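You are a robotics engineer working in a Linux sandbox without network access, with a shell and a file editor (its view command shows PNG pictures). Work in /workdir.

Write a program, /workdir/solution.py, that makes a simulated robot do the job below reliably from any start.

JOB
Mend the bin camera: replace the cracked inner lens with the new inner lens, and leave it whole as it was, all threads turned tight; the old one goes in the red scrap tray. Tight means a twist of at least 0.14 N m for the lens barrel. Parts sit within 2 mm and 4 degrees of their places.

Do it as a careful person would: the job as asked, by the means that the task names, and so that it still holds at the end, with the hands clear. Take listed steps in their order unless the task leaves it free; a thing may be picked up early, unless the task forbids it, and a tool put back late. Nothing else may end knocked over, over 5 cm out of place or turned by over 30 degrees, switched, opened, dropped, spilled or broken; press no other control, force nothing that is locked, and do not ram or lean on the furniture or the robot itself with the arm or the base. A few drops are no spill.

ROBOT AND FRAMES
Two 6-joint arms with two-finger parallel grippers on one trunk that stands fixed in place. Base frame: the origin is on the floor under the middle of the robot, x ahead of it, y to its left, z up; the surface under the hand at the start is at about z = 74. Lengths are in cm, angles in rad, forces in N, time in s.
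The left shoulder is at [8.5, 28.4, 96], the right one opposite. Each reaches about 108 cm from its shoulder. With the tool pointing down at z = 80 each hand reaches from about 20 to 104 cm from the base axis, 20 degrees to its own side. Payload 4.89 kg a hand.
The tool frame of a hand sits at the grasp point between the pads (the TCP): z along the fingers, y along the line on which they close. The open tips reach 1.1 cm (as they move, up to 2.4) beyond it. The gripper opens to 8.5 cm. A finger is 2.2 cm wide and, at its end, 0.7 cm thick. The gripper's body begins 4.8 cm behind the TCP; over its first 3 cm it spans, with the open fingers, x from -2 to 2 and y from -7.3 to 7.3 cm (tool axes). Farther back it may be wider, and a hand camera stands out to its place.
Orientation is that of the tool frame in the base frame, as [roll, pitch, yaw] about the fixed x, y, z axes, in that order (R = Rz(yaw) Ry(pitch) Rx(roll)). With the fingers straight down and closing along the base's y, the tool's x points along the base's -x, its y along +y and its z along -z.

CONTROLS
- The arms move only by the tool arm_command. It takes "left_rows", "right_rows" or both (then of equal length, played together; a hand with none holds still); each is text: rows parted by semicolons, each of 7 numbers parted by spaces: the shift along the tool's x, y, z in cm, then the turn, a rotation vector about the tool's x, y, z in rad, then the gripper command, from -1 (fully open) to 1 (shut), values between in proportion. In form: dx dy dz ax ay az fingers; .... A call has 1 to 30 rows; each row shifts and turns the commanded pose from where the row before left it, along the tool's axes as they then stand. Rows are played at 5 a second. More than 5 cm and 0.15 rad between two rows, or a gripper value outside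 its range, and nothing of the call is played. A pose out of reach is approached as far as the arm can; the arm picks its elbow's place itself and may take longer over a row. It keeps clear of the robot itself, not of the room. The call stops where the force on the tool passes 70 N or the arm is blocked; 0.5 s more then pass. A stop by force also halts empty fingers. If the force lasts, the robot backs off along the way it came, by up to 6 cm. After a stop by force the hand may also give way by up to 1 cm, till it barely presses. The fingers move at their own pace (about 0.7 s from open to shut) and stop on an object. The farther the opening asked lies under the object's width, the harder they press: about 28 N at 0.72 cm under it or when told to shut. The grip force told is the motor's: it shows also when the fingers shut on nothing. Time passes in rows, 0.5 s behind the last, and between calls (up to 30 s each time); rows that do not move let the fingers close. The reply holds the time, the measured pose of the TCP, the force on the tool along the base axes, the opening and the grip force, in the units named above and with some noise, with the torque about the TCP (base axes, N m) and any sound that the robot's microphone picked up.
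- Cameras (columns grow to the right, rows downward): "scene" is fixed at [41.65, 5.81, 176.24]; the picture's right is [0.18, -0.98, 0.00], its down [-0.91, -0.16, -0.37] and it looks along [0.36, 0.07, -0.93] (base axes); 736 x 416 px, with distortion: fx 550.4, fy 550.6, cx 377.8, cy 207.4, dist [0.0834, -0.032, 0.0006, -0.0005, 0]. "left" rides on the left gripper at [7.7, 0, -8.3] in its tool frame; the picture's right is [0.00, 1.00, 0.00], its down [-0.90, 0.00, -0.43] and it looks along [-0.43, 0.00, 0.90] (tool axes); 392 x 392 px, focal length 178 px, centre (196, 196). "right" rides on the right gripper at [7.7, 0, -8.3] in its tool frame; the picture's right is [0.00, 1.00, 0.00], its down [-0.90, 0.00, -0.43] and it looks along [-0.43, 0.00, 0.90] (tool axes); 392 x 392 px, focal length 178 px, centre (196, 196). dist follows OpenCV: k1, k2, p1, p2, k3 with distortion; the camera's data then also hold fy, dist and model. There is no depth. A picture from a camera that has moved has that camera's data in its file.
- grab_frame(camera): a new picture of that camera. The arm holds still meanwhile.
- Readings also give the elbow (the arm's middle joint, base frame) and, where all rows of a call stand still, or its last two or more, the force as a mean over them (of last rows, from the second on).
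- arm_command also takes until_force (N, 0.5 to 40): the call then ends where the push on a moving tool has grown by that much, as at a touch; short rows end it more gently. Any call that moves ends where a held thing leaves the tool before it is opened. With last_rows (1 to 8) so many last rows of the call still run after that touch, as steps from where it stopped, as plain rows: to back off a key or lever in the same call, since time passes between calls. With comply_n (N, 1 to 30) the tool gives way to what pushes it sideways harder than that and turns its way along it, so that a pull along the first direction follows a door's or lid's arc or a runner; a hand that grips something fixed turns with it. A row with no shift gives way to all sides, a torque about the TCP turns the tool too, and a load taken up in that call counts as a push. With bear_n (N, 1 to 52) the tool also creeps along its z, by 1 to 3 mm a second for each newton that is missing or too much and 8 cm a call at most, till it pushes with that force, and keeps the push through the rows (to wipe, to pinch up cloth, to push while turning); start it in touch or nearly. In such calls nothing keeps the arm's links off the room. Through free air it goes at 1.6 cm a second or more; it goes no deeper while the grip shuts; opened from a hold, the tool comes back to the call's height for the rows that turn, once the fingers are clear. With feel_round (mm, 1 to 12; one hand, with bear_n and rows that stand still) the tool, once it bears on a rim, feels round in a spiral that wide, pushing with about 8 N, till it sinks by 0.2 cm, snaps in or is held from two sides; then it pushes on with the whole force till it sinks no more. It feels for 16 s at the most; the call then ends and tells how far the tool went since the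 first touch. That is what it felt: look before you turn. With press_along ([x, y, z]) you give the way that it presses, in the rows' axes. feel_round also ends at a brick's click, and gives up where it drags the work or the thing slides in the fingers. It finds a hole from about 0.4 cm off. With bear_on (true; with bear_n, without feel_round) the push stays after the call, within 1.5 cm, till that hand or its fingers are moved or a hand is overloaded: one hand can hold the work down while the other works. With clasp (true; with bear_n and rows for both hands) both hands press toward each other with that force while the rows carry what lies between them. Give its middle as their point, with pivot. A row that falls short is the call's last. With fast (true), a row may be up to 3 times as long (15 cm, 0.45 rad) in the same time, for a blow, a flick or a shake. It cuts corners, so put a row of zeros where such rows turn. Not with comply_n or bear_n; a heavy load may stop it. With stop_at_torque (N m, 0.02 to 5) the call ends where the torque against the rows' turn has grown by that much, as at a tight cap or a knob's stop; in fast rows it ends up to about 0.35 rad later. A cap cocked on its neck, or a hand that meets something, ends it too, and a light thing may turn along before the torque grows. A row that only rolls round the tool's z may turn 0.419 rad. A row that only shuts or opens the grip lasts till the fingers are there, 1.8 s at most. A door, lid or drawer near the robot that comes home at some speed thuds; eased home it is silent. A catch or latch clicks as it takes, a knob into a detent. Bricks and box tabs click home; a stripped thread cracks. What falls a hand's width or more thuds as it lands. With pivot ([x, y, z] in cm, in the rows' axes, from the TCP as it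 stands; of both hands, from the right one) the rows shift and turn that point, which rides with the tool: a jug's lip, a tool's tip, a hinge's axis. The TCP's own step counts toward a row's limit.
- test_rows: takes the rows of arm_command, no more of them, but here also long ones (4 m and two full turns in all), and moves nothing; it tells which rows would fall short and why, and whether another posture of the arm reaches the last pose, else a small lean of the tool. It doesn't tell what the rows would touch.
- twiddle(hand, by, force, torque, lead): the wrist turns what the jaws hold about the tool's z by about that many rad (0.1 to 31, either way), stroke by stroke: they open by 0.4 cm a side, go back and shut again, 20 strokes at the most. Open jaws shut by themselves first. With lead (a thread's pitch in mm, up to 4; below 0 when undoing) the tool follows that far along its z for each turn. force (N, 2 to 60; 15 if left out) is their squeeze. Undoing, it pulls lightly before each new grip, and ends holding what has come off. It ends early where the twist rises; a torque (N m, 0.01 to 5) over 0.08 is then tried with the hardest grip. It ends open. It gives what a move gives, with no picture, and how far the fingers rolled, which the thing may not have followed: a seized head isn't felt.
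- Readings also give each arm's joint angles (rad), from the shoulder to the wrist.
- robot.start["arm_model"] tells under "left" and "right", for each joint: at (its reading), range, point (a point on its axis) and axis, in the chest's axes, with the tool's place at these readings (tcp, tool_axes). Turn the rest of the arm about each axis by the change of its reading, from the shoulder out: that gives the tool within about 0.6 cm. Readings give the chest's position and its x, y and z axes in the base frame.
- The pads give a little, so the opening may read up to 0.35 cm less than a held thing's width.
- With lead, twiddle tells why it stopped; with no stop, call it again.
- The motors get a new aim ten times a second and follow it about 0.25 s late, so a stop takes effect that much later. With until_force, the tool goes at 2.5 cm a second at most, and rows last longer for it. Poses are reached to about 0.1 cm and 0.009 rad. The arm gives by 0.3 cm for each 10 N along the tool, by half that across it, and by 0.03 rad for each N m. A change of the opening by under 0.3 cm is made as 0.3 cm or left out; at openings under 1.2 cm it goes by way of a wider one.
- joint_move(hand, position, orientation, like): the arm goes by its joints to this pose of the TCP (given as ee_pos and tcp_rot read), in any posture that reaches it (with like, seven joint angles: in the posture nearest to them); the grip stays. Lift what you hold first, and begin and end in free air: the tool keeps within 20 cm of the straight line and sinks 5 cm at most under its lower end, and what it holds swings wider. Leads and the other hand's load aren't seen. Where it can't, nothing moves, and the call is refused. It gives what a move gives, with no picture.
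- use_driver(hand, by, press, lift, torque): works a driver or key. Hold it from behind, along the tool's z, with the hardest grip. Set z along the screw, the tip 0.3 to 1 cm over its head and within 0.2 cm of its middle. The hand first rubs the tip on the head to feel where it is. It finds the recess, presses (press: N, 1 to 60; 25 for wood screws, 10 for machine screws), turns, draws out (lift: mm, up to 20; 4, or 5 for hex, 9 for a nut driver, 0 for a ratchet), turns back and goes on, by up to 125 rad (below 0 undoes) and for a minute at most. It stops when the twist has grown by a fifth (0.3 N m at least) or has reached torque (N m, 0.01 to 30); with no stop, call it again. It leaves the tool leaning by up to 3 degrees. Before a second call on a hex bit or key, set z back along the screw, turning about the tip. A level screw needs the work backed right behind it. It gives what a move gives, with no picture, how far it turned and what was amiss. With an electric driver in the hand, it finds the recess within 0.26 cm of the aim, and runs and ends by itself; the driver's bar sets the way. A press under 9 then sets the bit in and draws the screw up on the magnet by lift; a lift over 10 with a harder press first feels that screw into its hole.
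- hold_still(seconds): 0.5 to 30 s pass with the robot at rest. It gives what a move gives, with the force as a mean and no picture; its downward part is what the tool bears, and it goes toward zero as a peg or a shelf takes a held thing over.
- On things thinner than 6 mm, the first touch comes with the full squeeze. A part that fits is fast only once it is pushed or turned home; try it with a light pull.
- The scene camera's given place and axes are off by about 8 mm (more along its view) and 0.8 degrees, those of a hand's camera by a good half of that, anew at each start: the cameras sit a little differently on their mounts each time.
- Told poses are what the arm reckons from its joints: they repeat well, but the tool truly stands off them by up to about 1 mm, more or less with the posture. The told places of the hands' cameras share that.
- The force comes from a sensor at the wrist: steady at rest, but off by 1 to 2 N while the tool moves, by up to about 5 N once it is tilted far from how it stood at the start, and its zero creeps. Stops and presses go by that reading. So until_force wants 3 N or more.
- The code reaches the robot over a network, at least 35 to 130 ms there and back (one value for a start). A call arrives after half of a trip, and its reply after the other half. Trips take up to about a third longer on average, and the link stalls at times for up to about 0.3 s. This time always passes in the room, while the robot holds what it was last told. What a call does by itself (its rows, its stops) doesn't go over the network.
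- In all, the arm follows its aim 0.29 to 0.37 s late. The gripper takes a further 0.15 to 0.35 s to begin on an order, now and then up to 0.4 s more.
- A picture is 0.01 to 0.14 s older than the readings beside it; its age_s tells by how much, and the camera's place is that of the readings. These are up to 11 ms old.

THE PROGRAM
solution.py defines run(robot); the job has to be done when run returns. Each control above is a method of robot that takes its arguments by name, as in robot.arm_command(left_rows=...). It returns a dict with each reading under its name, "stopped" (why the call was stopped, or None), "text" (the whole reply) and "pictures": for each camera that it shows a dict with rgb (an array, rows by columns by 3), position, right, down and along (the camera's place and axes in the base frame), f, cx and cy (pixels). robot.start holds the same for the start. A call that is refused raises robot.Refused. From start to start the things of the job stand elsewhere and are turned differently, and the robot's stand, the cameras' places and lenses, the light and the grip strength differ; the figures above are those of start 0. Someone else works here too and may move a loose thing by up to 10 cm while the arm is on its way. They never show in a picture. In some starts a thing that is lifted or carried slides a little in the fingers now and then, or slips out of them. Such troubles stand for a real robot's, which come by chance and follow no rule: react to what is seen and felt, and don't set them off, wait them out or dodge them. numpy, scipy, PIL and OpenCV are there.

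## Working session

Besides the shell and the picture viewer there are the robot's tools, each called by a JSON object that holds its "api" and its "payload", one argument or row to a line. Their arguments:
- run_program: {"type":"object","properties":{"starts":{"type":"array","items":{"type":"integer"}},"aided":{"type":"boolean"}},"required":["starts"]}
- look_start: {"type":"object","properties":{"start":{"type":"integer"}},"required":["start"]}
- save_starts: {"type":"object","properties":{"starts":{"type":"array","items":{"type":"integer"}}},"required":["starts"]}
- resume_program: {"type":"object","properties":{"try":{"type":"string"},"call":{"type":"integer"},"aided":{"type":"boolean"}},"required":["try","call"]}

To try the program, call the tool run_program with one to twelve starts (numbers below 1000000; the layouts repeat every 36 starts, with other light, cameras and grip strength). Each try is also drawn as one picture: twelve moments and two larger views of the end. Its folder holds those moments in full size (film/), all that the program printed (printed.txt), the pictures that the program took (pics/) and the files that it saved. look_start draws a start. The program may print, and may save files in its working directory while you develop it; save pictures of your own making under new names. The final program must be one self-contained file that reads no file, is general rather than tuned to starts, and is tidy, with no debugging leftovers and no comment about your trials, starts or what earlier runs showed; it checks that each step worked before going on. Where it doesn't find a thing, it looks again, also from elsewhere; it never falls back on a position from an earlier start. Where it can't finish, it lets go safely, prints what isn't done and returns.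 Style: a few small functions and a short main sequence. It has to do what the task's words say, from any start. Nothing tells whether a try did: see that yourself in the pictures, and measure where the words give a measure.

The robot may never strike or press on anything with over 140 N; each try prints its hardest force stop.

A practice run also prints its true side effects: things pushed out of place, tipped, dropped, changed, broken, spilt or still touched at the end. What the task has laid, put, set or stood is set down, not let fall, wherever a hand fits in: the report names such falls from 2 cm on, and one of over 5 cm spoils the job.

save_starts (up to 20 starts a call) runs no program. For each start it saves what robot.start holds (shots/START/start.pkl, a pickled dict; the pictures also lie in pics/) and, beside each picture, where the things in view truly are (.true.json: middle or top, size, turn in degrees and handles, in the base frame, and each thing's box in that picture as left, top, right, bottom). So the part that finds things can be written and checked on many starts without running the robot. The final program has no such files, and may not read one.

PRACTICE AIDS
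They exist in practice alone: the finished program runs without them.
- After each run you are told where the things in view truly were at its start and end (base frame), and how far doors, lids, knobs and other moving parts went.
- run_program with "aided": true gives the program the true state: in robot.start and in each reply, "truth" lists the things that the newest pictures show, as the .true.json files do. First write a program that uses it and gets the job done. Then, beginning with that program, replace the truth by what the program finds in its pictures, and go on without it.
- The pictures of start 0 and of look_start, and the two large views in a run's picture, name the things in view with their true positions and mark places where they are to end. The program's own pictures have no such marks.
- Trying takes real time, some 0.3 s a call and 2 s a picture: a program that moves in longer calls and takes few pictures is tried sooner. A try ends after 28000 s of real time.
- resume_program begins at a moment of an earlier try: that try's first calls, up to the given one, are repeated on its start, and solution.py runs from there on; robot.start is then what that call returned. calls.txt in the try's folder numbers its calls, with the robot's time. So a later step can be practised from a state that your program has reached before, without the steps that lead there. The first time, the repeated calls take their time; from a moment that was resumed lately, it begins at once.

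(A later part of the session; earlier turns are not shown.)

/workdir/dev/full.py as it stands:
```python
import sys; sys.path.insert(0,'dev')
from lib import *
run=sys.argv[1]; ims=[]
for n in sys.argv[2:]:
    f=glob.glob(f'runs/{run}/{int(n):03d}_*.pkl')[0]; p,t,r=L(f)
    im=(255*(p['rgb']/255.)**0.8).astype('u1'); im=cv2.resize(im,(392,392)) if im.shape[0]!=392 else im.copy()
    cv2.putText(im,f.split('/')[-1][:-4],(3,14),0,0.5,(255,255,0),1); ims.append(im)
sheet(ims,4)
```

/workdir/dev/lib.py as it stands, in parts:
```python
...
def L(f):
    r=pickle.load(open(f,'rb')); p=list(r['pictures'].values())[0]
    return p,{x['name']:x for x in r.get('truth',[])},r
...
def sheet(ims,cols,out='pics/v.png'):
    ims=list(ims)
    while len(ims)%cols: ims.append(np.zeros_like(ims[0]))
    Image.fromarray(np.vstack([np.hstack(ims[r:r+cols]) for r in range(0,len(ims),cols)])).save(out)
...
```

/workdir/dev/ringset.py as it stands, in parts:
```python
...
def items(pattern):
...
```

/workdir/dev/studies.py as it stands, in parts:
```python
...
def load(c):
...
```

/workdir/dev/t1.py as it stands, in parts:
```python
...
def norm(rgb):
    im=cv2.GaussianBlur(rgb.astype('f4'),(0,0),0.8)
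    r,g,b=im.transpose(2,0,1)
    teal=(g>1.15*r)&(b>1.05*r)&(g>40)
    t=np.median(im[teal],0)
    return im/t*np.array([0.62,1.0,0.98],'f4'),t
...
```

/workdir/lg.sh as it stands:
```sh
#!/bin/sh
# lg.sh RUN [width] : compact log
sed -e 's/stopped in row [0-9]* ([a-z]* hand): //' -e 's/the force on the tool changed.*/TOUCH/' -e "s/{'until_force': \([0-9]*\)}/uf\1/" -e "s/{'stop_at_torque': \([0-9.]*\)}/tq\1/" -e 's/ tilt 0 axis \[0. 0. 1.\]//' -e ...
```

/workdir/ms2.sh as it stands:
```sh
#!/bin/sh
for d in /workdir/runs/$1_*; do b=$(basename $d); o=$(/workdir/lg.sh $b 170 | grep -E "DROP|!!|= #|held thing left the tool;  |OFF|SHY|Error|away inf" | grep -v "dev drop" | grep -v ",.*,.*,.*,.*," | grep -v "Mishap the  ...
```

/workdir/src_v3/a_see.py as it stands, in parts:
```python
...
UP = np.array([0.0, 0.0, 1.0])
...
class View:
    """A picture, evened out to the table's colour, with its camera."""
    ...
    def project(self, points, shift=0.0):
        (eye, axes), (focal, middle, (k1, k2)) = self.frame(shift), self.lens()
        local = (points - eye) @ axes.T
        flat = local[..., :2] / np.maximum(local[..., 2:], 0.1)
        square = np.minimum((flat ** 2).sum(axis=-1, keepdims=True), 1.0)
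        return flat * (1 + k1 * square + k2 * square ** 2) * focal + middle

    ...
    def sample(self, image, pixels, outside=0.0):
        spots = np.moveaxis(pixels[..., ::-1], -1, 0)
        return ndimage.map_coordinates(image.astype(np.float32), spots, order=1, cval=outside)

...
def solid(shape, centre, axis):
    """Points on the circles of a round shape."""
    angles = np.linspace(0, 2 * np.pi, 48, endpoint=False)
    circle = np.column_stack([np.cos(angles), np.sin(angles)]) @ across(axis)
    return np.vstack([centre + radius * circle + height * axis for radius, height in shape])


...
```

```bash
cd /workdir && ./lg.sh 026_start1049 150 | sed -n '66,92p;128,175p'; ./lg.sh 026_start1053 150 | grep -n -B12 -A3 "study"
```

```text
 147 294.1 close_on r cracked lens
 149 296.1 see#30 cracked lens away 0.03 miss 0.25 err [-0.03 -0.06 0. ] true [72.5 15. 80.2]
 151 300.5 > r  [74.56, -7.17, 82.31] F [-0.5, 0.4, 0.1] Mz -0.01 w 0.0 the held thing left the tool 
 151 300.5 !! Mishap the held thing left the tool; the commanded pose is now the measured one
 151 300.5 free_hand r
 155 306.4 take_stock r
 155 306.4 study r cracked lens
 175 359.3 = #37 miss 0.07 err [-0.02 -0.01 -0.03] true [74. -1.3 74.9] 
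 175 359.3 scrap l
 175 359.3 approach l cracked lens right
 178 372.2 grasp [73.98 -1.31 76.92] yaw-b 0.60 tilt 0.00
 181 380.5 see#38 cracked lens away 0.04 miss 0.04 err [0.02 -0.05 -0.03] true [74. -1.3 74.9]
 183 384.1 > r uf5 [74.04, -1.36, 76.93] F [0.0, 0.0, 0.7] Mz 0.0 w 6.53 
 184 384.1 see#39 cracked lens away 0.04 miss 0.16 err [-0.01 -0.08 -0.03] true [74. -1.3 74.9]
 185 385.5 close_on r cracked lens
 187 386.6 see#40 cracked lens away 0.10 miss 0.19 err [0. -0.09 -0.03] true [74. -1.2 74.9]
 190 391.1 put_down r cracked lens [75.34 -20.09]
 192 396.8 > r uf3 [75.28, -20.15, 77.33] F [0.3, 0.1, 1.1] Mz 0.0 w 3.6 the force on the tool change 
 194 398.5 see#42 cracked lens away 0.04 miss 0.05 err [-0.06 -0.05 -0.02] true [75.4 -20.1 75.3]
 198 403.6 build r
 198 403.6 take_off_barrel r
 198 403.6 seat r new lens
 198 403.6 approach r new lens left
 201 413.6 grasp [75.92 31.65 76.92] yaw-b 0.80 tilt 0.00
 204 419.4 see#44 new lens away 0.26 miss 0.04 err [-0.04 -0.1 -0.03] true [75.9 31.5 74.9]
 206 423.1 > l uf5 [75.85, 31.43, 76.96] F [-0.7, -0.1, -0.2] Mz 0.02 w 6.43 
 207 423.1 see#45 new lens away 0.02 miss 0.08 err [-0.03 -0.09 -0.03] true [75.9 31.5 74.9]
 257 493.9 grasp [59.96 4.96 76.92] yaw-b 1.80 tilt 0.00
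 261 500.8 see#59 light filter away 0.02 miss 0.05 err [-0.02 -0.05 -0.03] true [60. 5. 74.9]
 263 504.5 > l uf5 [59.97, 4.95, 76.95] F [-0.3, 0.6, -0.2] Mz 0.02 w 6.48 
 264 504.5 see#60 light filter away 0.04 miss 0.09 err [-0.02 -0.09 -0.03] true [60. 5. 74.9]
 265 505.9 close_on l light filter
 267 507.6 see#61 light filter away 0.02 miss 0.11 err [-0.02 -0.07 -0.03] true [60. 5. 74.9]
 267 507.6 lower_on l light filter [72.47 14.97 84.1 ] -0.39
 270 513.2 see#62 light filter away 0.04 miss 0.46 err [-0.06 -0.07 -0. ] true [72.5 15. 86.4]
 270 513.2 hold [0.02 -0.02 2.11]
 273 519.9 > l uf4 [72.48, 14.96, 86.2] F [-0.4, 0.3, 0.2] Mz 0.02 w 3.6 TOUCH
 275 521.6 see#63 light filter away 0.06 miss 0.09 err [-0.03 -0.09 0. ] true [72.5 15. 84.1]
 275 521.6 screw_on l
 275 521.6 approach l lens barrel left
 276 523.3 grasp [59.94 15.02 79.4 ] yaw-b 0.00 tilt 0.00
 280 528.5 see#64 lens barrel away 0.02 miss 0.08 err [-0.05 -0.07 -0.05] true [60. 15.1 77.4]
 282 533.0 > l uf5 [59.97, 15.0, 79.46] F [-0.5, 0.3, 0.0] Mz 0.03 w 7.44 
 283 533.0 see#65 lens barrel away 0.03 miss 0.14 err [-0.05 -0.1 -0.05] true [60. 15.1 77.4]
 284 534.4 close_on l lens barrel
 286 536.3 see#66 lens barrel away 0.02 miss 0.17 err [-0.07 -0. -0.05] true [60. 15. 77.4]
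 286 536.3 lower_on l lens barrel [72.47 14.97 82.5 ] 2.01
 288 541.4 > l  [66.34, 14.98, 93.2] F [-0.4, 0.2, -1.0] Mz 0.01 w 0.0 the held thing left the tool; 
 288 541.4 !! Mishap the held thing left the tool; the commanded pose is now the measured one
 288 541.4 free_hand l
 292 547.1 take_stock l
 292 547.1 study l lens barrel
 314 592.4 = #73 miss 0.42 err [0.02 -0.07 -0.04] true [64.5 15. 77.4] 
 314 592.4 in_place l light filter
 318 602.0 see#74 light filter away 0.06 miss 0.06 err [-0.03 -0.1 0. ] true [72.5 15. 84.1]
 320 608.0 see#75 light filter away 0.08 miss 0.09 err [-0.07 -0.11 0. ] true [72.5 15. 84.1]
 320 608.0 build l
 320 608.0 take_off_barrel l
 320 608.0 set_aside l lens barrel
 320 608.0 approach l lens barrel left
 320 608.0 study l lens barrel
 343 654.6 = #82 miss 0.44 err [0. -0.05 -0.07] true [64.5 15. 77.4] tilt 0 axis [-0. -0. 1.] 
 344 657.5 grasp [64.5 14.95 79.38] yaw-b 0.40 tilt 0.00
 349 669.8 > l uf5 [64.53, 14.91, 79.4] F [-0.1, -0.1, -0.1] Mz 0.02 w 7.44 
 350 671.0 close_on l lens barrel
 351 672.9 put_down l lens barrel [53. 15.] 0.0
 356 684.2 > l uf3 [52.97, 15.01, 79.41] F [-0.1, 0.1, 0.1] Mz 0.01 w 4.49 TOUCH
 359 688.6 approach l lens barrel left
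 359 688.6 study l lens barrel
 379 732.5 = #89 miss 0.39 err [-0.02 -0.07 -0.05] true [53. 15.1 77.4] 
 380 735.6 grasp [52.98 15.03 79.4 ] yaw-b 0.00 tilt 0.00
 382 740.5 see#90 lens barrel away 0.02 miss 0.08 err [-0. -0.08 -0.05] true [53. 15.1 77.4]
 384 745.0 > l uf5 [53.0, 15.04, 79.45] F [0.5, -0.3, -0.6] Mz 0.01 w 7.44 
 385 745.0 see#91 lens barrel away 0.04 miss 0.09 err [-0.05 -0.08 -0.05] true [53. 15.1 77.4]
 386 746.4 close_on l lens barrel
128- 244 449.0 see#53 light filter away 0.02 miss 0.02 err [-0.04 0.04 -0.03] true [76.1 15.9 74.9]
129- 246 452.8 > l uf5 [76.01, 15.95, 76.92] F [0.0, -0.2, 1.1] Mz -0.01 w 6.49 
130- 247 452.8 see#54 light filter away 0.03 miss 0.04 err [-0.07 0.05 -0.03] true [76.1 15.9 74.9]
131- 248 454.1 close_on l light filter
132- 250 456.0 see#55 light filter away 0.01 miss 0.06 err [0.03 0.04 -0.03] true [76. 15.9 74.9]
133- 250 456.0 lower_on l light filter [87.5 5.02 84.1 ] -0.43
134- 253 460.6 see#56 light filter away 0.09 miss 0.53 err [-0.05 0.02 0.01] true [87.5 5. 86.3] tilt 1 axis [0. 0. 1.]
135- 253 460.6 hold [-0.02 0. 2.17]
136- 256 467.5 > l uf4 [87.47, 5.08, 86.2] F [0.5, -0.8, 1.4] Mz 0.0 w 3.6 TOUCH
137- 258 469.3 see#57 light filter away 0.09 miss 0.05 err [-0.04 -0.01 0. ] true [87.5 5.1 84.1]
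138- 258 469.3 screw_on l
139- 258 469.3 approach l lens barrel left
140: 258 469.3 study l lens barrel
141- 278 513.4 = #64 miss 0.42 err [-0.01 0.06 -0.05] true [76. 4.9 77.4] 
142- 279 515.5 grasp [75.99 4.96 79.4 ] yaw-b 0.00 tilt 0.00
143- 281 520.3 see#65 lens barrel away 0.04 miss 0.07 err [-0.06 0.07 -0.05] true [76. 4.9 77.4]
```

```bash
cd /workdir && ./lg.sh 026_start1053 150 | sed -n '14,24p'
```

```text
  53 123.0 > l tq0.25 [87.48, 5.02, 84.51] F [0.1, -0.6, 3.4] Mz -0.02 w 4.56 
  54 125.2 > l uf5 [87.46, 5.03, 84.83] F [0.0, -0.1, -0.6] Mz -0.02 w 4.56 
  56 127.9 see#6 lens barrel away 0.12 miss 0.12 err [0.07 -0.13 -0.01] true [87.5 5. 90.4]
  56 127.9 hold [0. 0. 2.16]
  56 127.9 set_aside l lens barrel
  56 127.9 put_down l lens barrel [76. 5.]
  60 138.6 > l uf3 [75.97, 4.97, 81.73] F [0.4, -0.2, 2.3] Mz -0.01 w 4.45 TOUCH
  62 141.8 take_off_rings l
  62 141.8 calibrate l light filter
  73 165.4 = #10 miss 0.08 err [-0.01 0.02 0. ] true [87.5 5. 84.1] [0.081, 0.404, -0.626, -0.01, -0.006, -0.001]
  73 165.4 set_aside l light filter
```

{"api": "run_program", "payload": {
  "starts": [1054,1055,1056,1057,1058,1059,1060,1061,1062,1063,1064,1065],
  "aided": true
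}}

```text
start 1054: the program ran to its end; ended at 575 s after 323 calls; force stops 0; side effects: none; picture: runs/027_start1054/film.png
truly, at the start (base frame, cm): inner lens middle [70.2, 32.0, 74.9], turned -105.0 degrees; light filter middle [77.5, 15.0, 84.1], turned -90.0 degrees; lens barrel middle [77.5, 15.0, 82.0], turned -90.0 degrees; red scrap tray top [80.5, -20.0, 74.4], turned 90.0 degrees; scrap tray middle [80.5, -20.0, 75.5], turned -90.0 degrees
truly, at the end (base frame, cm): light filter middle [77.5, 15.0, 84.1], turned -113.0 degrees; lens barrel middle [77.5, 15.0, 82.0], turned 125.0 degrees; cracked inner lens middle [80.5, -20.0, 75.3], turned -43.0 degrees; red scrap tray top [80.5, -20.0, 74.4], turned 90.0 degrees
The new lens is fitted, the barrel is tight and the cracked lens is in the tray.

start 1055: the program ran to its end; ended at 593 s after 318 calls; force stops 0; side effects: none; picture: runs/027_start1055/film.png
truly, at the start (base frame, cm): inner lens middle [76.5, 11.4, 74.9], turned -101.0 degrees; light filter middle [87.5, 5.0, 84.1], turned -90.0 degrees; lens barrel middle [87.5, 5.0, 82.0], turned -90.0 degrees; red scrap tray top [90.5, -30.0, 74.4], turned 90.0 degrees; scrap tray middle [90.5, -30.0, 75.5], turned -90.0 degrees
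truly, at the end (base frame, cm): light filter middle [87.5, 5.1, 84.1], turned -134.0 degrees; lens barrel middle [87.5, 5.0, 82.0], turned 127.0 degrees; cracked inner lens middle [90.5, -30.0, 75.3], turned -67.0 degrees; red scrap tray top [90.5, -30.0, 74.4], turned 90.0 degrees
The new lens is fitted, the barrel is tight and the cracked lens is in the tray.

start 1056: the program ran to its end; ended at 557 s after 299 calls; force stops 0; side effects: none; picture: runs/027_start1056/film.png
truly, at the start (base frame, cm): inner lens middle [72.5, 12.8, 74.9], turned 30.0 degrees; light filter middle [82.5, 5.0, 84.1], turned -90.0 degrees; lens barrel middle [82.5, 5.0, 82.0], turned -90.0 degrees; red scrap tray top [85.5, -30.0, 74.4], turned 90.0 degrees; scrap tray middle [85.5, -30.0, 75.5], turned -90.0 degrees
truly, at the end (base frame, cm): light filter middle [82.5, 5.0, 84.1], turned -136.0 degrees; lens barrel middle [82.5, 5.0, 82.0], turned 125.0 degrees; cracked inner lens middle [85.5, -30.0, 75.3], turned -113.0 degrees; red scrap tray top [85.5, -30.0, 74.4], turned 90.0 degrees
The new lens is fitted, the barrel is tight and the cracked lens is in the tray.

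start 1057: the program ran to its end; ended at 530 s after 293 calls; force stops 0; side effects: none; picture: runs/027_start1057/film.png
truly, at the start (base frame, cm): inner lens middle [65.0, 31.7, 74.9], turned -148.0 degrees; light filter middle [72.5, 5.0, 84.1], turned -90.0 degrees; lens barrel middle [72.5, 5.0, 82.0], turned -90.0 degrees; red scrap tray top [75.5, -30.0, 74.4], turned 90.0 degrees; leaflet middle [90.2, 11.5, 87.3], turned -87.0 degrees
truly, at the end (base frame, cm): light filter middle [72.5, 5.0, 84.1], turned -79.0 degrees; lens barrel middle [72.5, 5.0, 82.0], turned 126.0 degrees; cracked inner lens middle [75.3, -30.0, 75.3], turned -116.0 degrees; red scrap tray top [75.5, -30.0, 74.4], turned 90.0 degrees
The new lens is fitted, the barrel is tight and the cracked lens is in the tray.

start 1058: the program ran to its end; ended at 985 s after 506 calls; force stops 0; side effects: none; picture: runs/027_start1058/film.png
truly, at the start (base frame, cm): inner lens middle [78.8, 27.1, 74.9], turned -55.0 degrees; light filter middle [82.5, 10.0, 84.1], turned -90.0 degrees; lens barrel middle [82.5, 10.0, 82.0], turned -90.0 degrees; red scrap tray top [85.5, -25.0, 74.4], turned 90.0 degrees; scrap tray middle [85.5, -25.0, 75.5], turned -90.0 degrees
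truly, at the end (base frame, cm): light filter middle [82.5, 10.1, 84.1], turned -113.0 degrees; lens barrel middle [82.5, 10.0, 82.0], turned -22.0 degrees; cracked inner lens middle [85.5, -25.0, 75.3], turned -82.0 degrees; red scrap tray top [85.5, -25.0, 74.4], turned 90.0 degrees
The new lens is fitted, the barrel is tight and the cracked lens is in the tray.

start 1059: the program ran to its end; ended at 890 s after 461 calls; force stops 0; side effects: none; picture: runs/027_start1059/film.png
truly, at the start (base frame, cm): inner lens middle [63.6, 29.3, 74.9], turned -3.0 degrees; light filter middle [72.5, 5.0, 84.1], turned -90.0 degrees; lens barrel middle [72.5, 5.0, 82.0], turned -90.0 degrees; red scrap tray top [75.5, -30.0, 74.4], turned 90.0 degrees; scrap tray middle [75.5, -30.0, 75.5], turned -90.0 degrees
truly, at the end (base frame, cm): light filter middle [72.5, 5.0, 84.1], turned -125.0 degrees; lens barrel middle [72.5, 5.0, 82.0], turned 126.0 degrees; cracked inner lens middle [75.4, -30.0, 75.3], turned -116.0 degrees; red scrap tray top [75.5, -30.0, 74.4], turned 90.0 degrees
The new lens is fitted, the barrel is tight and the cracked lens is in the tray.

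start 1060: the program ran to its end; ended at 642 s after 341 calls; force stops 0; side effects: none; picture: runs/027_start1060/film.png
truly, at the start (base frame, cm): inner lens middle [84.5, 23.6, 74.9], turned 180.0 degrees; light filter middle [87.5, 5.0, 84.1], turned -90.0 degrees; lens barrel middle [87.5, 5.0, 82.0], turned -90.0 degrees; red scrap tray top [90.5, -30.0, 74.4], turned 90.0 degrees; scrap tray middle [90.5, -30.0, 75.5], turned -90.0 degrees
truly, at the end (base frame, cm): light filter middle [87.5, 5.0, 84.1], turned -140.0 degrees; lens barrel middle [87.5, 5.0, 82.0], turned 132.0 degrees; cracked inner lens middle [90.6, -29.9, 75.3], turned -91.0 degrees; red scrap tray top [90.5, -30.0, 74.4], turned 90.0 degrees
The new lens is fitted, the barrel is tight and the cracked lens is in the tray.

start 1061: the program ran to its end; ended at 573 s after 300 calls; force stops 0; side effects: none; picture: runs/027_start1061/film.png
truly, at the start (base frame, cm): inner lens middle [74.8, 26.1, 74.9], turned 151.0 degrees; light filter middle [72.5, 10.0, 84.1], turned -90.0 degrees; lens barrel middle [72.5, 10.0, 82.0], turned -90.0 degrees; red scrap tray top [75.5, -25.0, 74.4], turned 90.0 degrees; scrap tray middle [75.5, -25.0, 75.5], turned -90.0 degrees
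truly, at the end (base frame, cm): light filter middle [72.5, 10.0, 84.1], turned -79.0 degrees; lens barrel middle [72.5, 10.0, 82.0], turned 120.0 degrees
The new lens is fitted, the barrel is tight and the cracked lens is in the tray.

start 1062: the program ran to its end; ended at 592 s after 318 calls; force stops 0; side effects: none; picture: runs/027_start1062/film.png
truly, at the start (base frame, cm): inner lens middle [88.7, 8.2, 74.9], turned -46.0 degrees; light filter middle [77.5, -5.0, 84.1], turned -90.0 degrees; lens barrel middle [77.5, -5.0, 82.0], turned -90.0 degrees; red scrap tray top [80.5, -40.0, 74.4], turned 90.0 degrees; scrap tray middle [80.5, -40.0, 75.5], turned -90.0 degrees
truly, at the end (base frame, cm): inner lens middle [77.5, -5.0, 80.2], turned -75.0 degrees; outer lens middle [77.6, -5.0, 82.8], turned -68.0 degrees; light filter middle [77.5, -5.0, 84.1], turned -43.0 degrees; lens barrel middle [77.5, -5.0, 82.0], turned 124.0 degrees; cracked inner lens middle [80.2, -40.0, 75.3], turned -116.0 degrees; red scrap tray top [80.5, -40.0, 74.4], turned 90.0 degrees
The new lens is fitted, the barrel is tight and the cracked lens is in the tray.

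start 1063: the program ran to its end; ended at 885 s after 444 calls; force stops 0; side effects: none; picture: runs/027_start1063/film.png
truly, at the start (base frame, cm): inner lens middle [83.8, 7.3, 74.9], turned -68.0 degrees; light filter middle [77.5, 5.0, 84.1], turned -90.0 degrees; lens barrel middle [77.5, 5.0, 82.0], turned -90.0 degrees; red scrap tray top [80.5, -30.0, 74.4], turned 90.0 degrees; scrap tray middle [80.5, -30.0, 75.5], turned -90.0 degrees
truly, at the end (base frame, cm): inner lens middle [80.3, -30.0, 75.3], turned -57.0 degrees; light filter middle [77.5, 5.0, 84.1], turned -96.0 degrees; lens barrel middle [77.5, 5.0, 82.0], turned 126.0 degrees; red scrap tray top [80.5, -30.0, 74.4], turned 90.0 degrees
The new lens is fitted, the barrel is tight and the cracked lens is in the tray.

start 1064: the program ran to its end; ended at 565 s after 295 calls; force stops 0; side effects: none; picture: runs/027_start1064/film.png
truly, at the start (base frame, cm): inner lens middle [59.6, 6.5, 74.9], turned 149.0 degrees; light filter middle [72.5, 10.0, 84.1], turned -90.0 degrees; lens barrel middle [72.5, 10.0, 82.0], turned -90.0 degrees; red scrap tray top [75.5, -25.0, 74.4], turned 90.0 degrees; scrap tray middle [75.5, -25.0, 75.5], turned -90.0 degrees
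truly, at the end (base frame, cm): light filter middle [72.6, 10.0, 84.1], turned -45.0 degrees; lens barrel middle [72.5, 10.0, 82.0], turned 124.0 degrees; cracked inner lens middle [75.5, -25.0, 75.3], turned -114.0 degrees; red scrap tray top [75.5, -25.0, 74.4], turned 90.0 degrees
The new lens is fitted, the barrel is tight and the cracked lens is in the tray.

start 1065: the program ran to its end; ended at 575 s after 296 calls; force stops 0; side effects: none; picture: runs/027_start1065/film.png
truly, at the start (base frame, cm): inner lens middle [58.7, 14.7, 74.9], turned -156.0 degrees; light filter middle [72.5, 5.0, 84.1], turned -90.0 degrees; lens barrel middle [72.5, 5.0, 82.0], turned -90.0 degrees; red scrap tray top [75.5, -30.0, 74.4], turned 90.0 degrees; scrap tray middle [75.5, -30.0, 75.5], turned -90.0 degrees
truly, at the end (base frame, cm): light filter middle [72.5, 5.0, 84.1], turned -78.0 degrees; lens barrel middle [72.5, 5.0, 82.0], turned 125.0 degrees; cracked inner lens middle [75.3, -29.9, 75.3], turned -116.0 degrees; red scrap tray top [75.5, -30.0, 74.4], turned 90.0 degrees
The new lens is fitted, the barrel is tight and the cracked lens is in the tray.
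```

```bash
cd /workdir && ./ms2.sh 027 30; ./lg.sh 027_start1063 160 | sed -n '58,125p'; ./lg.sh 027_start1061 | grep -A6 "put_down r cracked"
```

```text
== 027_start1058
 267 464.3 > l  [71.03, 10.04, 84.95] SLIP  
 291 511.4 = #67 miss 0.32  true [66.6 9.9 76.3] tilt 90 axis [-0.99 -0.14 0.01] 
 317 569.4 = #76 miss 0.29  true [66.6 9.9 76.3] tilt 90 axis [-0.99 -0.15 -0. ] 
 351 647.8 = #83 miss 0.43  true [62.8 8.2 77.4] 
 362 667.2 > l  [68.45, 8.71, 84.93] SLIP  
 386 714.5 = #93 miss 0.26  true [61.2 9. 76.3] tilt 90 axis [-0.99 0.12 0.01] 
 412 772.8 = #102 miss 0.27  true [61.2 9. 76.3] tilt 90 axis [-0.99 0.12 0.01] 
 446 850.2 = #109 miss 0.46  true [62.6 8.7 77.4] 
== 027_start1059
 189 345.2 > l  [60.93, -13.93, 80.72] SLIP  
 212 391.9 = #48 miss 0.21  true [61.2 -13.7 74.9] 
 249 451.0 > l  [65.02, -1.64, 82.69] SLIP  
 272 499.1 = #65 miss 0.12  true [56.5 -7.4 74.9] tilt 180 axis [0. 0. -1.] 
 297 557.9 = #74 miss 0.12  true [56.5 -7.4 74.9] tilt 180 axis [0. 0. -1.] 
 332 635.6 = #81 miss 0.35  true [57. -15. 75.8] tilt 90 axis [-0.93 -0.37 0.04] 
 365 708.8 = #88 miss 0.09  true [58. -14.9 74.9] 
== 027_start1060
 127 255.2 = #25 miss 0.13  true [75. -4.3 74.9] 
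== 027_start1063
 131 258.1 !! Mishap the cracked lens is not to be seen clearly
 138 276.3 see#25 cracked lens away inf miss 0.15  true [77.5 5. 80.2] UNKNOWN
 161 324.5 = #32 miss 0.12  true [77.5 5. 80.2] tilt 0 axis [-0. 0.03 1. ] 
 181 371.0 = #39 miss 0.12  true [77.5 5. 80.2] tilt 0 axis [0. 0.05 1. ] 
 214 443.9 = #46 miss 0.20  true [77.5 5. 80.2] 
 256 528.9 see#57 new lens away inf miss 0.10  true [80.3 -30. 75.3] UNKNOWN
 275 572.0 = #64 miss 0.14  true [80.3 -30. 75.3] tilt 0 axis [0.03 -0.04 1. ] 
 309 644.7 = #71 miss 0.10  true [80.3 -30. 75.3] 
 125 238.3 scrap l
 125 238.3 approach l cracked lens right
 127 249.5 calibrate r cracked lens
 131 258.1 !! Mishap the cracked lens is not to be seen clearly
 131 258.1 free_hand r
 133 260.7 take_stock r
 133 260.7 in_place r cracked lens
 138 276.3 see#25 cracked lens away inf miss 0.15 err [-0.01 -0.01 0. ] true [77.5 5. 80.2] UNKNOWN
 138 276.3 study l cracked lens
 161 324.5 = #32 miss 0.12 err [6.29 2.28 -5.33] true [77.5 5. 80.2] tilt 0 axis [-0. 0.03 1. ] 
 161 324.5 scrap l
 161 324.5 approach l cracked lens right
 161 324.5 study l cracked lens
 181 371.0 = #39 miss 0.12 err [6.28 2.28 -5.36] true [77.5 5. 80.2] tilt 0 axis [0. 0.05 1. ] 
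 182 373.3 grasp [83.78 7.28 76.89] yaw-b 0.40 tilt 0.00
 187 384.3 > l uf5 [83.79, 7.29, 76.91] F [0.1, -0.1, 0.5] Mz 0.02 w 6.39 
 188 385.4 close_on l cracked lens
 189 387.2 put_down l cracked lens [59. -26.] 0.0
 193 397.9 > l uf3 [59.05, -26.01, 76.93] F [1.0, -0.4, 1.4] Mz 0.03 w 3.55 TOUCH
 195 401.0 approach l cracked lens right
 195 401.0 study l cracked lens
 214 443.9 = #46 miss 0.20 err [-18.44 -31. -5.33] true [77.5 5. 80.2] 
 217 457.2 calibrate r cracked lens
 229 482.8 = #50 miss 0.10 (unseen) [0.395, 0.289, 1.066, 0.003, 0.002, -0.001]
 230 484.8 grasp [59.06 -25.97 76.92] yaw-b 0.00 tilt 0.00
 233 487.8 see#51 cracked lens away 0.02 miss 0.06 (unseen)
 235 491.4 > r uf5 [58.99, -26.0, 76.97] F [-0.3, -0.8, 1.0] Mz 0.01 w 6.39 
 236 491.4 see#52 cracked lens away 0.01 miss 0.05 (unseen)
 237 492.7 close_on r cracked lens
 239 494.8 see#53 cracked lens away 0.03 miss 0.16 (unseen)
 242 499.4 put_down r cracked lens [80.32 -29.97]
 244 504.9 > r uf3 [80.41, -29.96, 77.25] F [-1.4, -1.1, 1.0] Mz 0.02 w 3.55 the force on the tool change 
 246 506.7 see#55 cracked lens away 0.03 miss 0.10 (unseen)
 250 511.6 build r
 250 511.6 take_off_barrel r
 250 511.6 seat r new lens
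 250 511.6 approach r new lens left
 253 520.9 grasp [85.41 5.37 76.92] yaw-b 0.40 tilt 0.00
 256 528.9 see#57 new lens away inf miss 0.10 err [5.11 35.37 -0.42] true [80.3 -30. 75.3] UNKNOWN
 256 528.9 study l new lens
 275 572.0 = #64 miss 0.14 err [-2.82 34.97 4.92] true [80.3 -30. 75.3] tilt 0 axis [0.03 -0.04 1. ] 
 276 574.5 grasp [77.48 4.97 82.27] yaw-b 0.00 tilt 0.00
 280 583.9 > l uf5 [77.47, 4.95, 82.27] F [0.4, 0.5, 0.4] Mz 0.01 w 6.39 
 281 585.0 close_on l new lens
 282 586.7 put_down l new lens [72. 31.] -0.05
 287 597.2 > l uf3 [72.01, 30.88, 77.01] F [0.5, 0.4, 0.3] Mz 0.03 w 3.6 TOUCH
 290 601.2 approach l new lens left
 290 601.2 study l new lens
 309 644.7 = #71 miss 0.10 err [-8.24 60.96 -0.42] true [80.3 -30. 75.3] 
 310 647.6 grasp [72.06 30.96 76.92] yaw-b 0.00 tilt 0.00
 313 653.4 see#72 new lens away 0.07 miss 0.06 err [-8.31 60.97 -0.42] true [80.3 -30. 75.3]
 315 657.1 > l uf5 [72.01, 30.98, 76.95] F [0.5, -0.1, 0.5] Mz 0.02 w 6.39 
 316 657.1 see#73 new lens away 0.04 miss 0.05 err [-8.28 60.98 -0.42] true [80.3 -30. 75.3]
 317 658.4 close_on l new lens
 319 660.2 see#74 new lens away 0.05 miss 0.22 err [-8.25 60.93 -0.42] true [80.3 -30. 75.3]
 319 660.2 lower_on l new lens [77.49 4.99 80.2 ] -0.48
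 322 665.1 see#75 new lens away 0.01 miss 0.29 err [-2.89 34.98 7.12] true [80.3 -30. 75.3]
 322 665.1 hold [-0.04 -0.01 1.96]
 325 671.2 > l uf4 [77.45, 5.02, 82.22] F [0.0, -0.2, 1.0] Mz 0.04 w 3.55 TOUCH
 327 672.7 see#76 new lens away 0.01 miss 0.11 err [-2.8 34.99 4.9 ] true [80.3 -30. 75.3]
 327 672.7 seat l iris ring
 327 672.7 approach l iris ring left
 328 674.4 grasp [71.02 -12.99 76.92] yaw-b -0.20 tilt 0.00
 332 679.9 see#77 iris ring away 0.01 miss 0.15 err [0.01 -0.09 -0.03] true [71. -12.9 74.9]
 334 683.5 > l uf5 [71.02, -13.04, 76.9] F [0.9, 0.3, 0.6] Mz 0.02 w 6.39 
 335 683.5 see#78 iris ring away 0.02 miss 0.17 err [0.02 -0.11 -0.03] true [71. -12.9 74.9]
 336 684.8 close_on l iris ring
 338 686.5 see#79 iris ring away 0.04 miss 0.19 err [0.02 -0.05 -0.03] true [71. -13. 74.9]
 151 298.8 put_down r cracked lens [75.36 -25.01]
 153 304.5 > r uf3 [75.36, -25.0, 77.28] F [0.1, 0.0, 1.1] Mz 0.01 w 3.56 the force on the tool change 
 155 307.0 see#32 cracked lens away 0.04 miss 0.06 err [-0.09 -0.02 -0.02] true [75.5 -25. 75.3]
 159 312.1 build r
 159 312.1 take_off_barrel r
 159 312.1 seat r new lens
 159 312.1 approach r new lens left
```

```bash
cd /workdir && python3 dev/full.py 027_start1063 1 23 24 25 26 27 28 29; ./lg.sh 027_start1063 160 | sed -n '1,4p'
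```

```text
   0 0.0 survey l
   4 8.1 calibrate l lens barrel
  16 32.6 = #5 miss 0.30 err [0.01 -0.01 0. ] true [77.5 5. 82. ] [-0.02, -0.715, -0.078, 0.001, -0.002, 0.003]
  16 32.6 take_off_barrel l
```

View /workdir/pics/v.png

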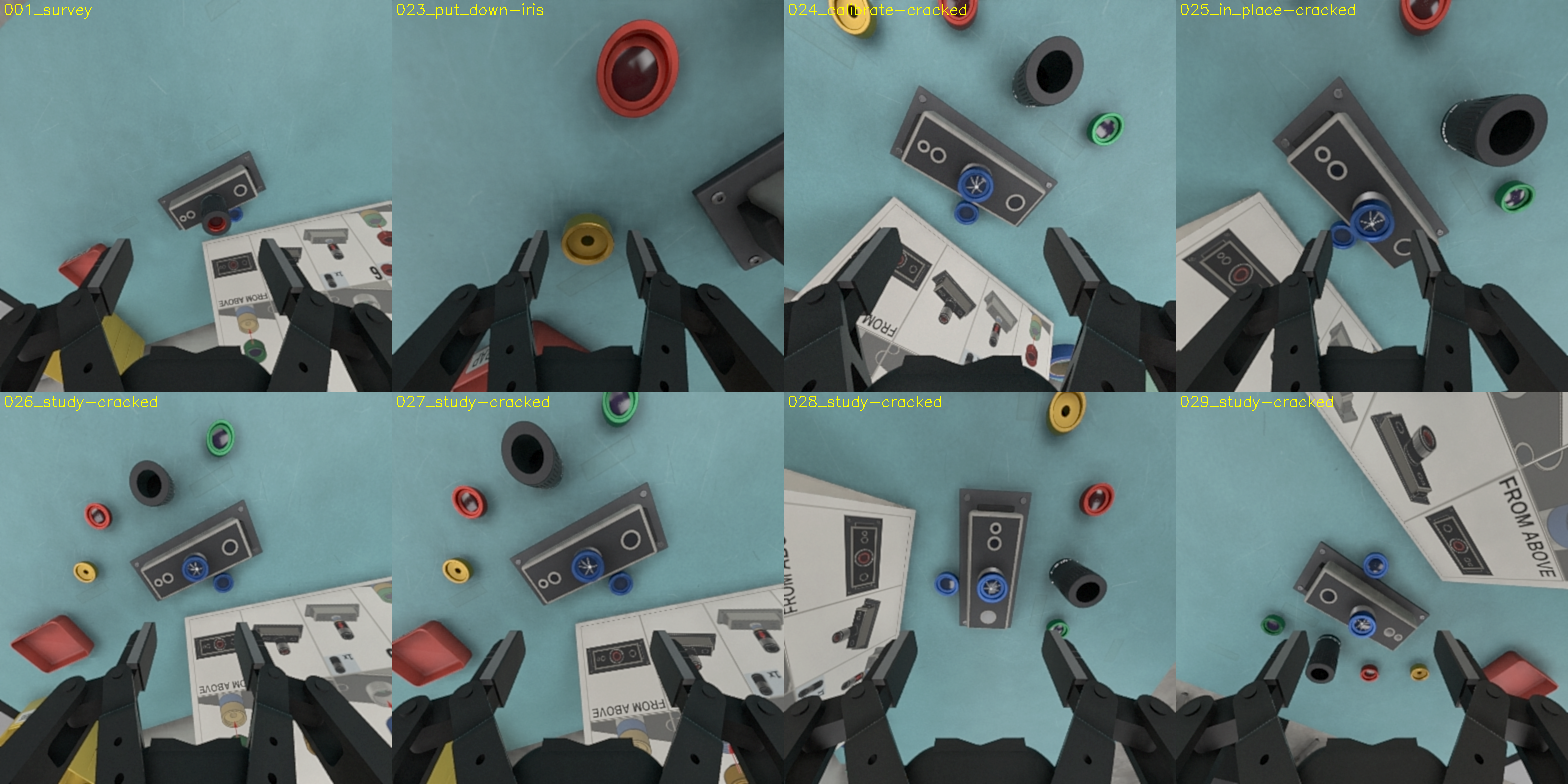

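```bash
cd /workdir && cat > dev/crack.py <<'EOF'
import sys; sys.path.insert(0,'dev')
from lib import *
import random
random.seed(int(sys.argv[1]) if len(sys.argv)>1 else 0)
ims=[]
for tag,name in (('cracked','cracked inner lens'),('new','inner lens')):
    fs=[f for f in sorted(glob.glob(f'runs/02[0-7]*/*_close_on-{tag}.pkl')) if '1063' not in f]; random.shuffle(fs)
    n=0
    for f in fs:
        p,t,r=L(f); 
        if name not in t: continue
        v=View(p,r['mount']); c=np.round(v.project(np.array(t[name]['centre'],float)[None])[0]).astype(int)
        im=p['rgb'][c[1]-32:c[1]+32,c[0]-32:c[0]+32]
        if im.shape!=(64,64,3): continue
        ims.append(cv2.resize(im,None,fx=2.5,fy=2.5,interpolation=cv2.INTER_CUBIC)); n+=1
        if n==30: break
sheet(ims,10)
EOF
python3 dev/crack.py
```

```text
(no output)
```

View /workdir/pics/v.png

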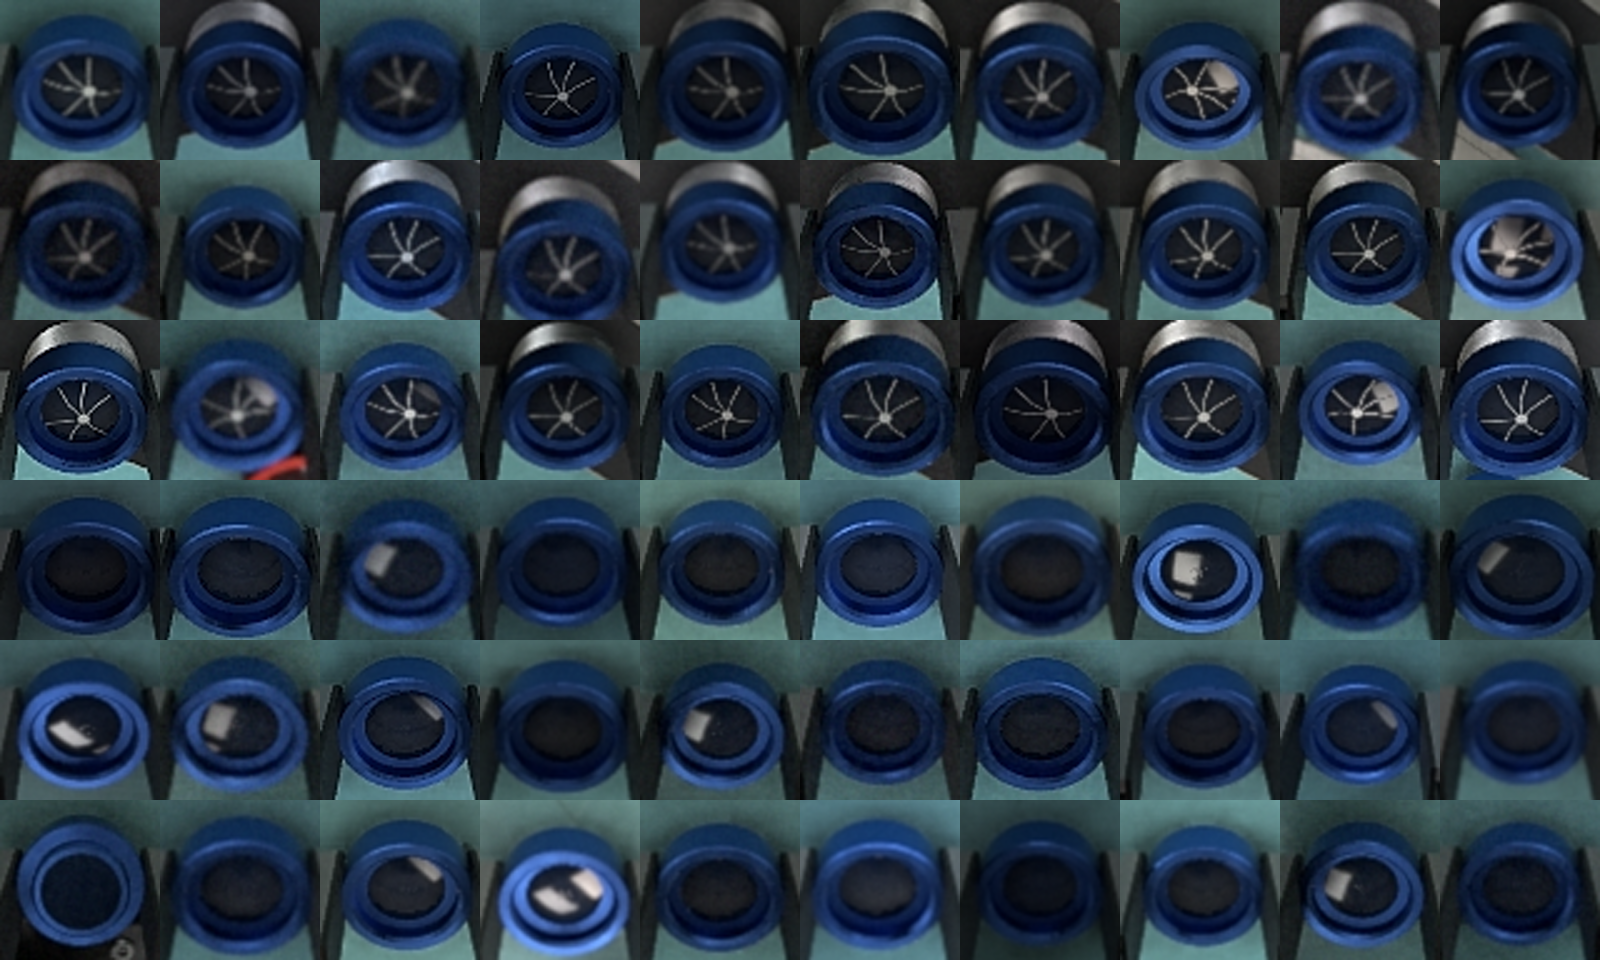

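```bash
cd /workdir && cat > dev/crack2.py <<'EOF'
import sys; sys.path.insert(0,'dev')
from lib import *
D=[]
for tag,name in (('cracked','cracked inner lens'),('new','inner lens')):
    for pat in ('close_on','lower_on','seat','approach','put_down'):
        for f in sorted(glob.glob(f'runs/0[12]*/*_{pat}-{tag}.pkl')):
            if '1063' in f or int(f[5:8])<17: continue
            p,t,r=L(f)
            if name not in t or t[name]['tilt']>3: continue
            s=r['state']; c=np.array(t[name]['centre'],float); pos=np.array(s[r['side']+'_ee_pos'])
            if np.linalg.norm(pos-c-[0,0,2.05])>0.8: continue
            v=View(p,r['mount'])
            m=np.round(v.project(c[None])[0]).astype(int)
            D.append((tag,f,v,c))
print(len(D),sum(d[0]=='cracked' for d in D))
for d in D: d[2].table=d[2].paper=d[2].bright=None; d[2].rgb=d[2].rgb.astype('f2'); d[2].camera={k:x for k,x in d[2].camera.items() if k!='rgb'}
pickle.dump([(a,f,v.__dict__,c) for a,f,v,c in D],open('/tmp/crack.pkl','wb'))
EOF
python3 dev/crack2.py; cat > dev/crack3.py <<'EOF'
import sys; sys.path.insert(0,'dev')
from lib import *
from scipy.signal import find_peaks
D=[]
for a,f,d,c in pickle.load(open('/tmp/crack.pkl','rb')):
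    v=View.__new__(View); v.__dict__=d; v.rgb=v.rgb.astype('f4'); D.append((a,f,v,c))
rng=np.random.default_rng(0)
for h in (-0.1,0.1,0.3):
  for rad in (0.55,0.7):
    for prom in (0.02,0.035):
        N={'cracked':[],'new':[]}
        for a,f,v,c in D:
            c=c+rng.normal(0,0.07,3)
            s=v.sample(v.rgb[...,0],v.project(solid([(rad,h)],c,UP)))
            s=np.roll(s,-s.argmin()); N[a].append(len(find_peaks(np.r_[s,s[0]],prominence=prom)[0]))
        print(h,rad,prom,'cracked',np.bincount(N['cracked'],minlength=9),'new',np.bincount(N['new'],minlength=9))
EOF
python3 dev/crack3.py
```

```text
855 407
-0.1 0.55 0.02 cracked [  0   0   4 123 247  23  10   0   0] new [  0 335 100  13   0   0   0   0   0]
-0.1 0.55 0.035 cracked [  0   0   7 108 259  29   4   0   0] new [  0 419  27   2   0   0   0   0   0]
-0.1 0.7 0.02 cracked [  0   0   2  20 201 105  77   2   0] new [  0 209 201  32   6   0   0   0   0]
-0.1 0.7 0.035 cracked [  0   0   6  20 225 103  51   2   0] new [  0 307 134   7   0   0   0   0   0]
0.1 0.55 0.02 cracked [  0   0   1  18 228  93  67   0   0] new [  0 343  94  10   1   0   0   0   0]
0.1 0.55 0.035 cracked [  0   0   3  29 230  84  61   0   0] new [  1 423  21   3   0   0   0   0   0]
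0.1 0.7 0.02 cracked [  0   0   1   6  83  95 213   9   0] new [  0 306 114  27   1   0   0   0   0]
0.1 0.7 0.035 cracked [  0   0   2   3  86  96 210  10   0] new [  0 389  57   2   0   0   0   0   0]
0.3 0.55 0.02 cracked [  0   0   1   4  78  86 235   3   0] new [  0 301 118  28   1   0   0   0   0]
0.3 0.55 0.035 cracked [  0   0   1   5  79  97 225   0   0] new [  2 416  29   1   0   0   0   0   0]
0.3 0.7 0.02 cracked [  0   0   2   1  10  29 355  10   0] new [  0 211 180  49   7   1   0   0   0]
0.3 0.7 0.035 cracked [  0   0   3   2  12  40 345   5   0] new [  0 338 103   7   0   0   0   0   0]
```

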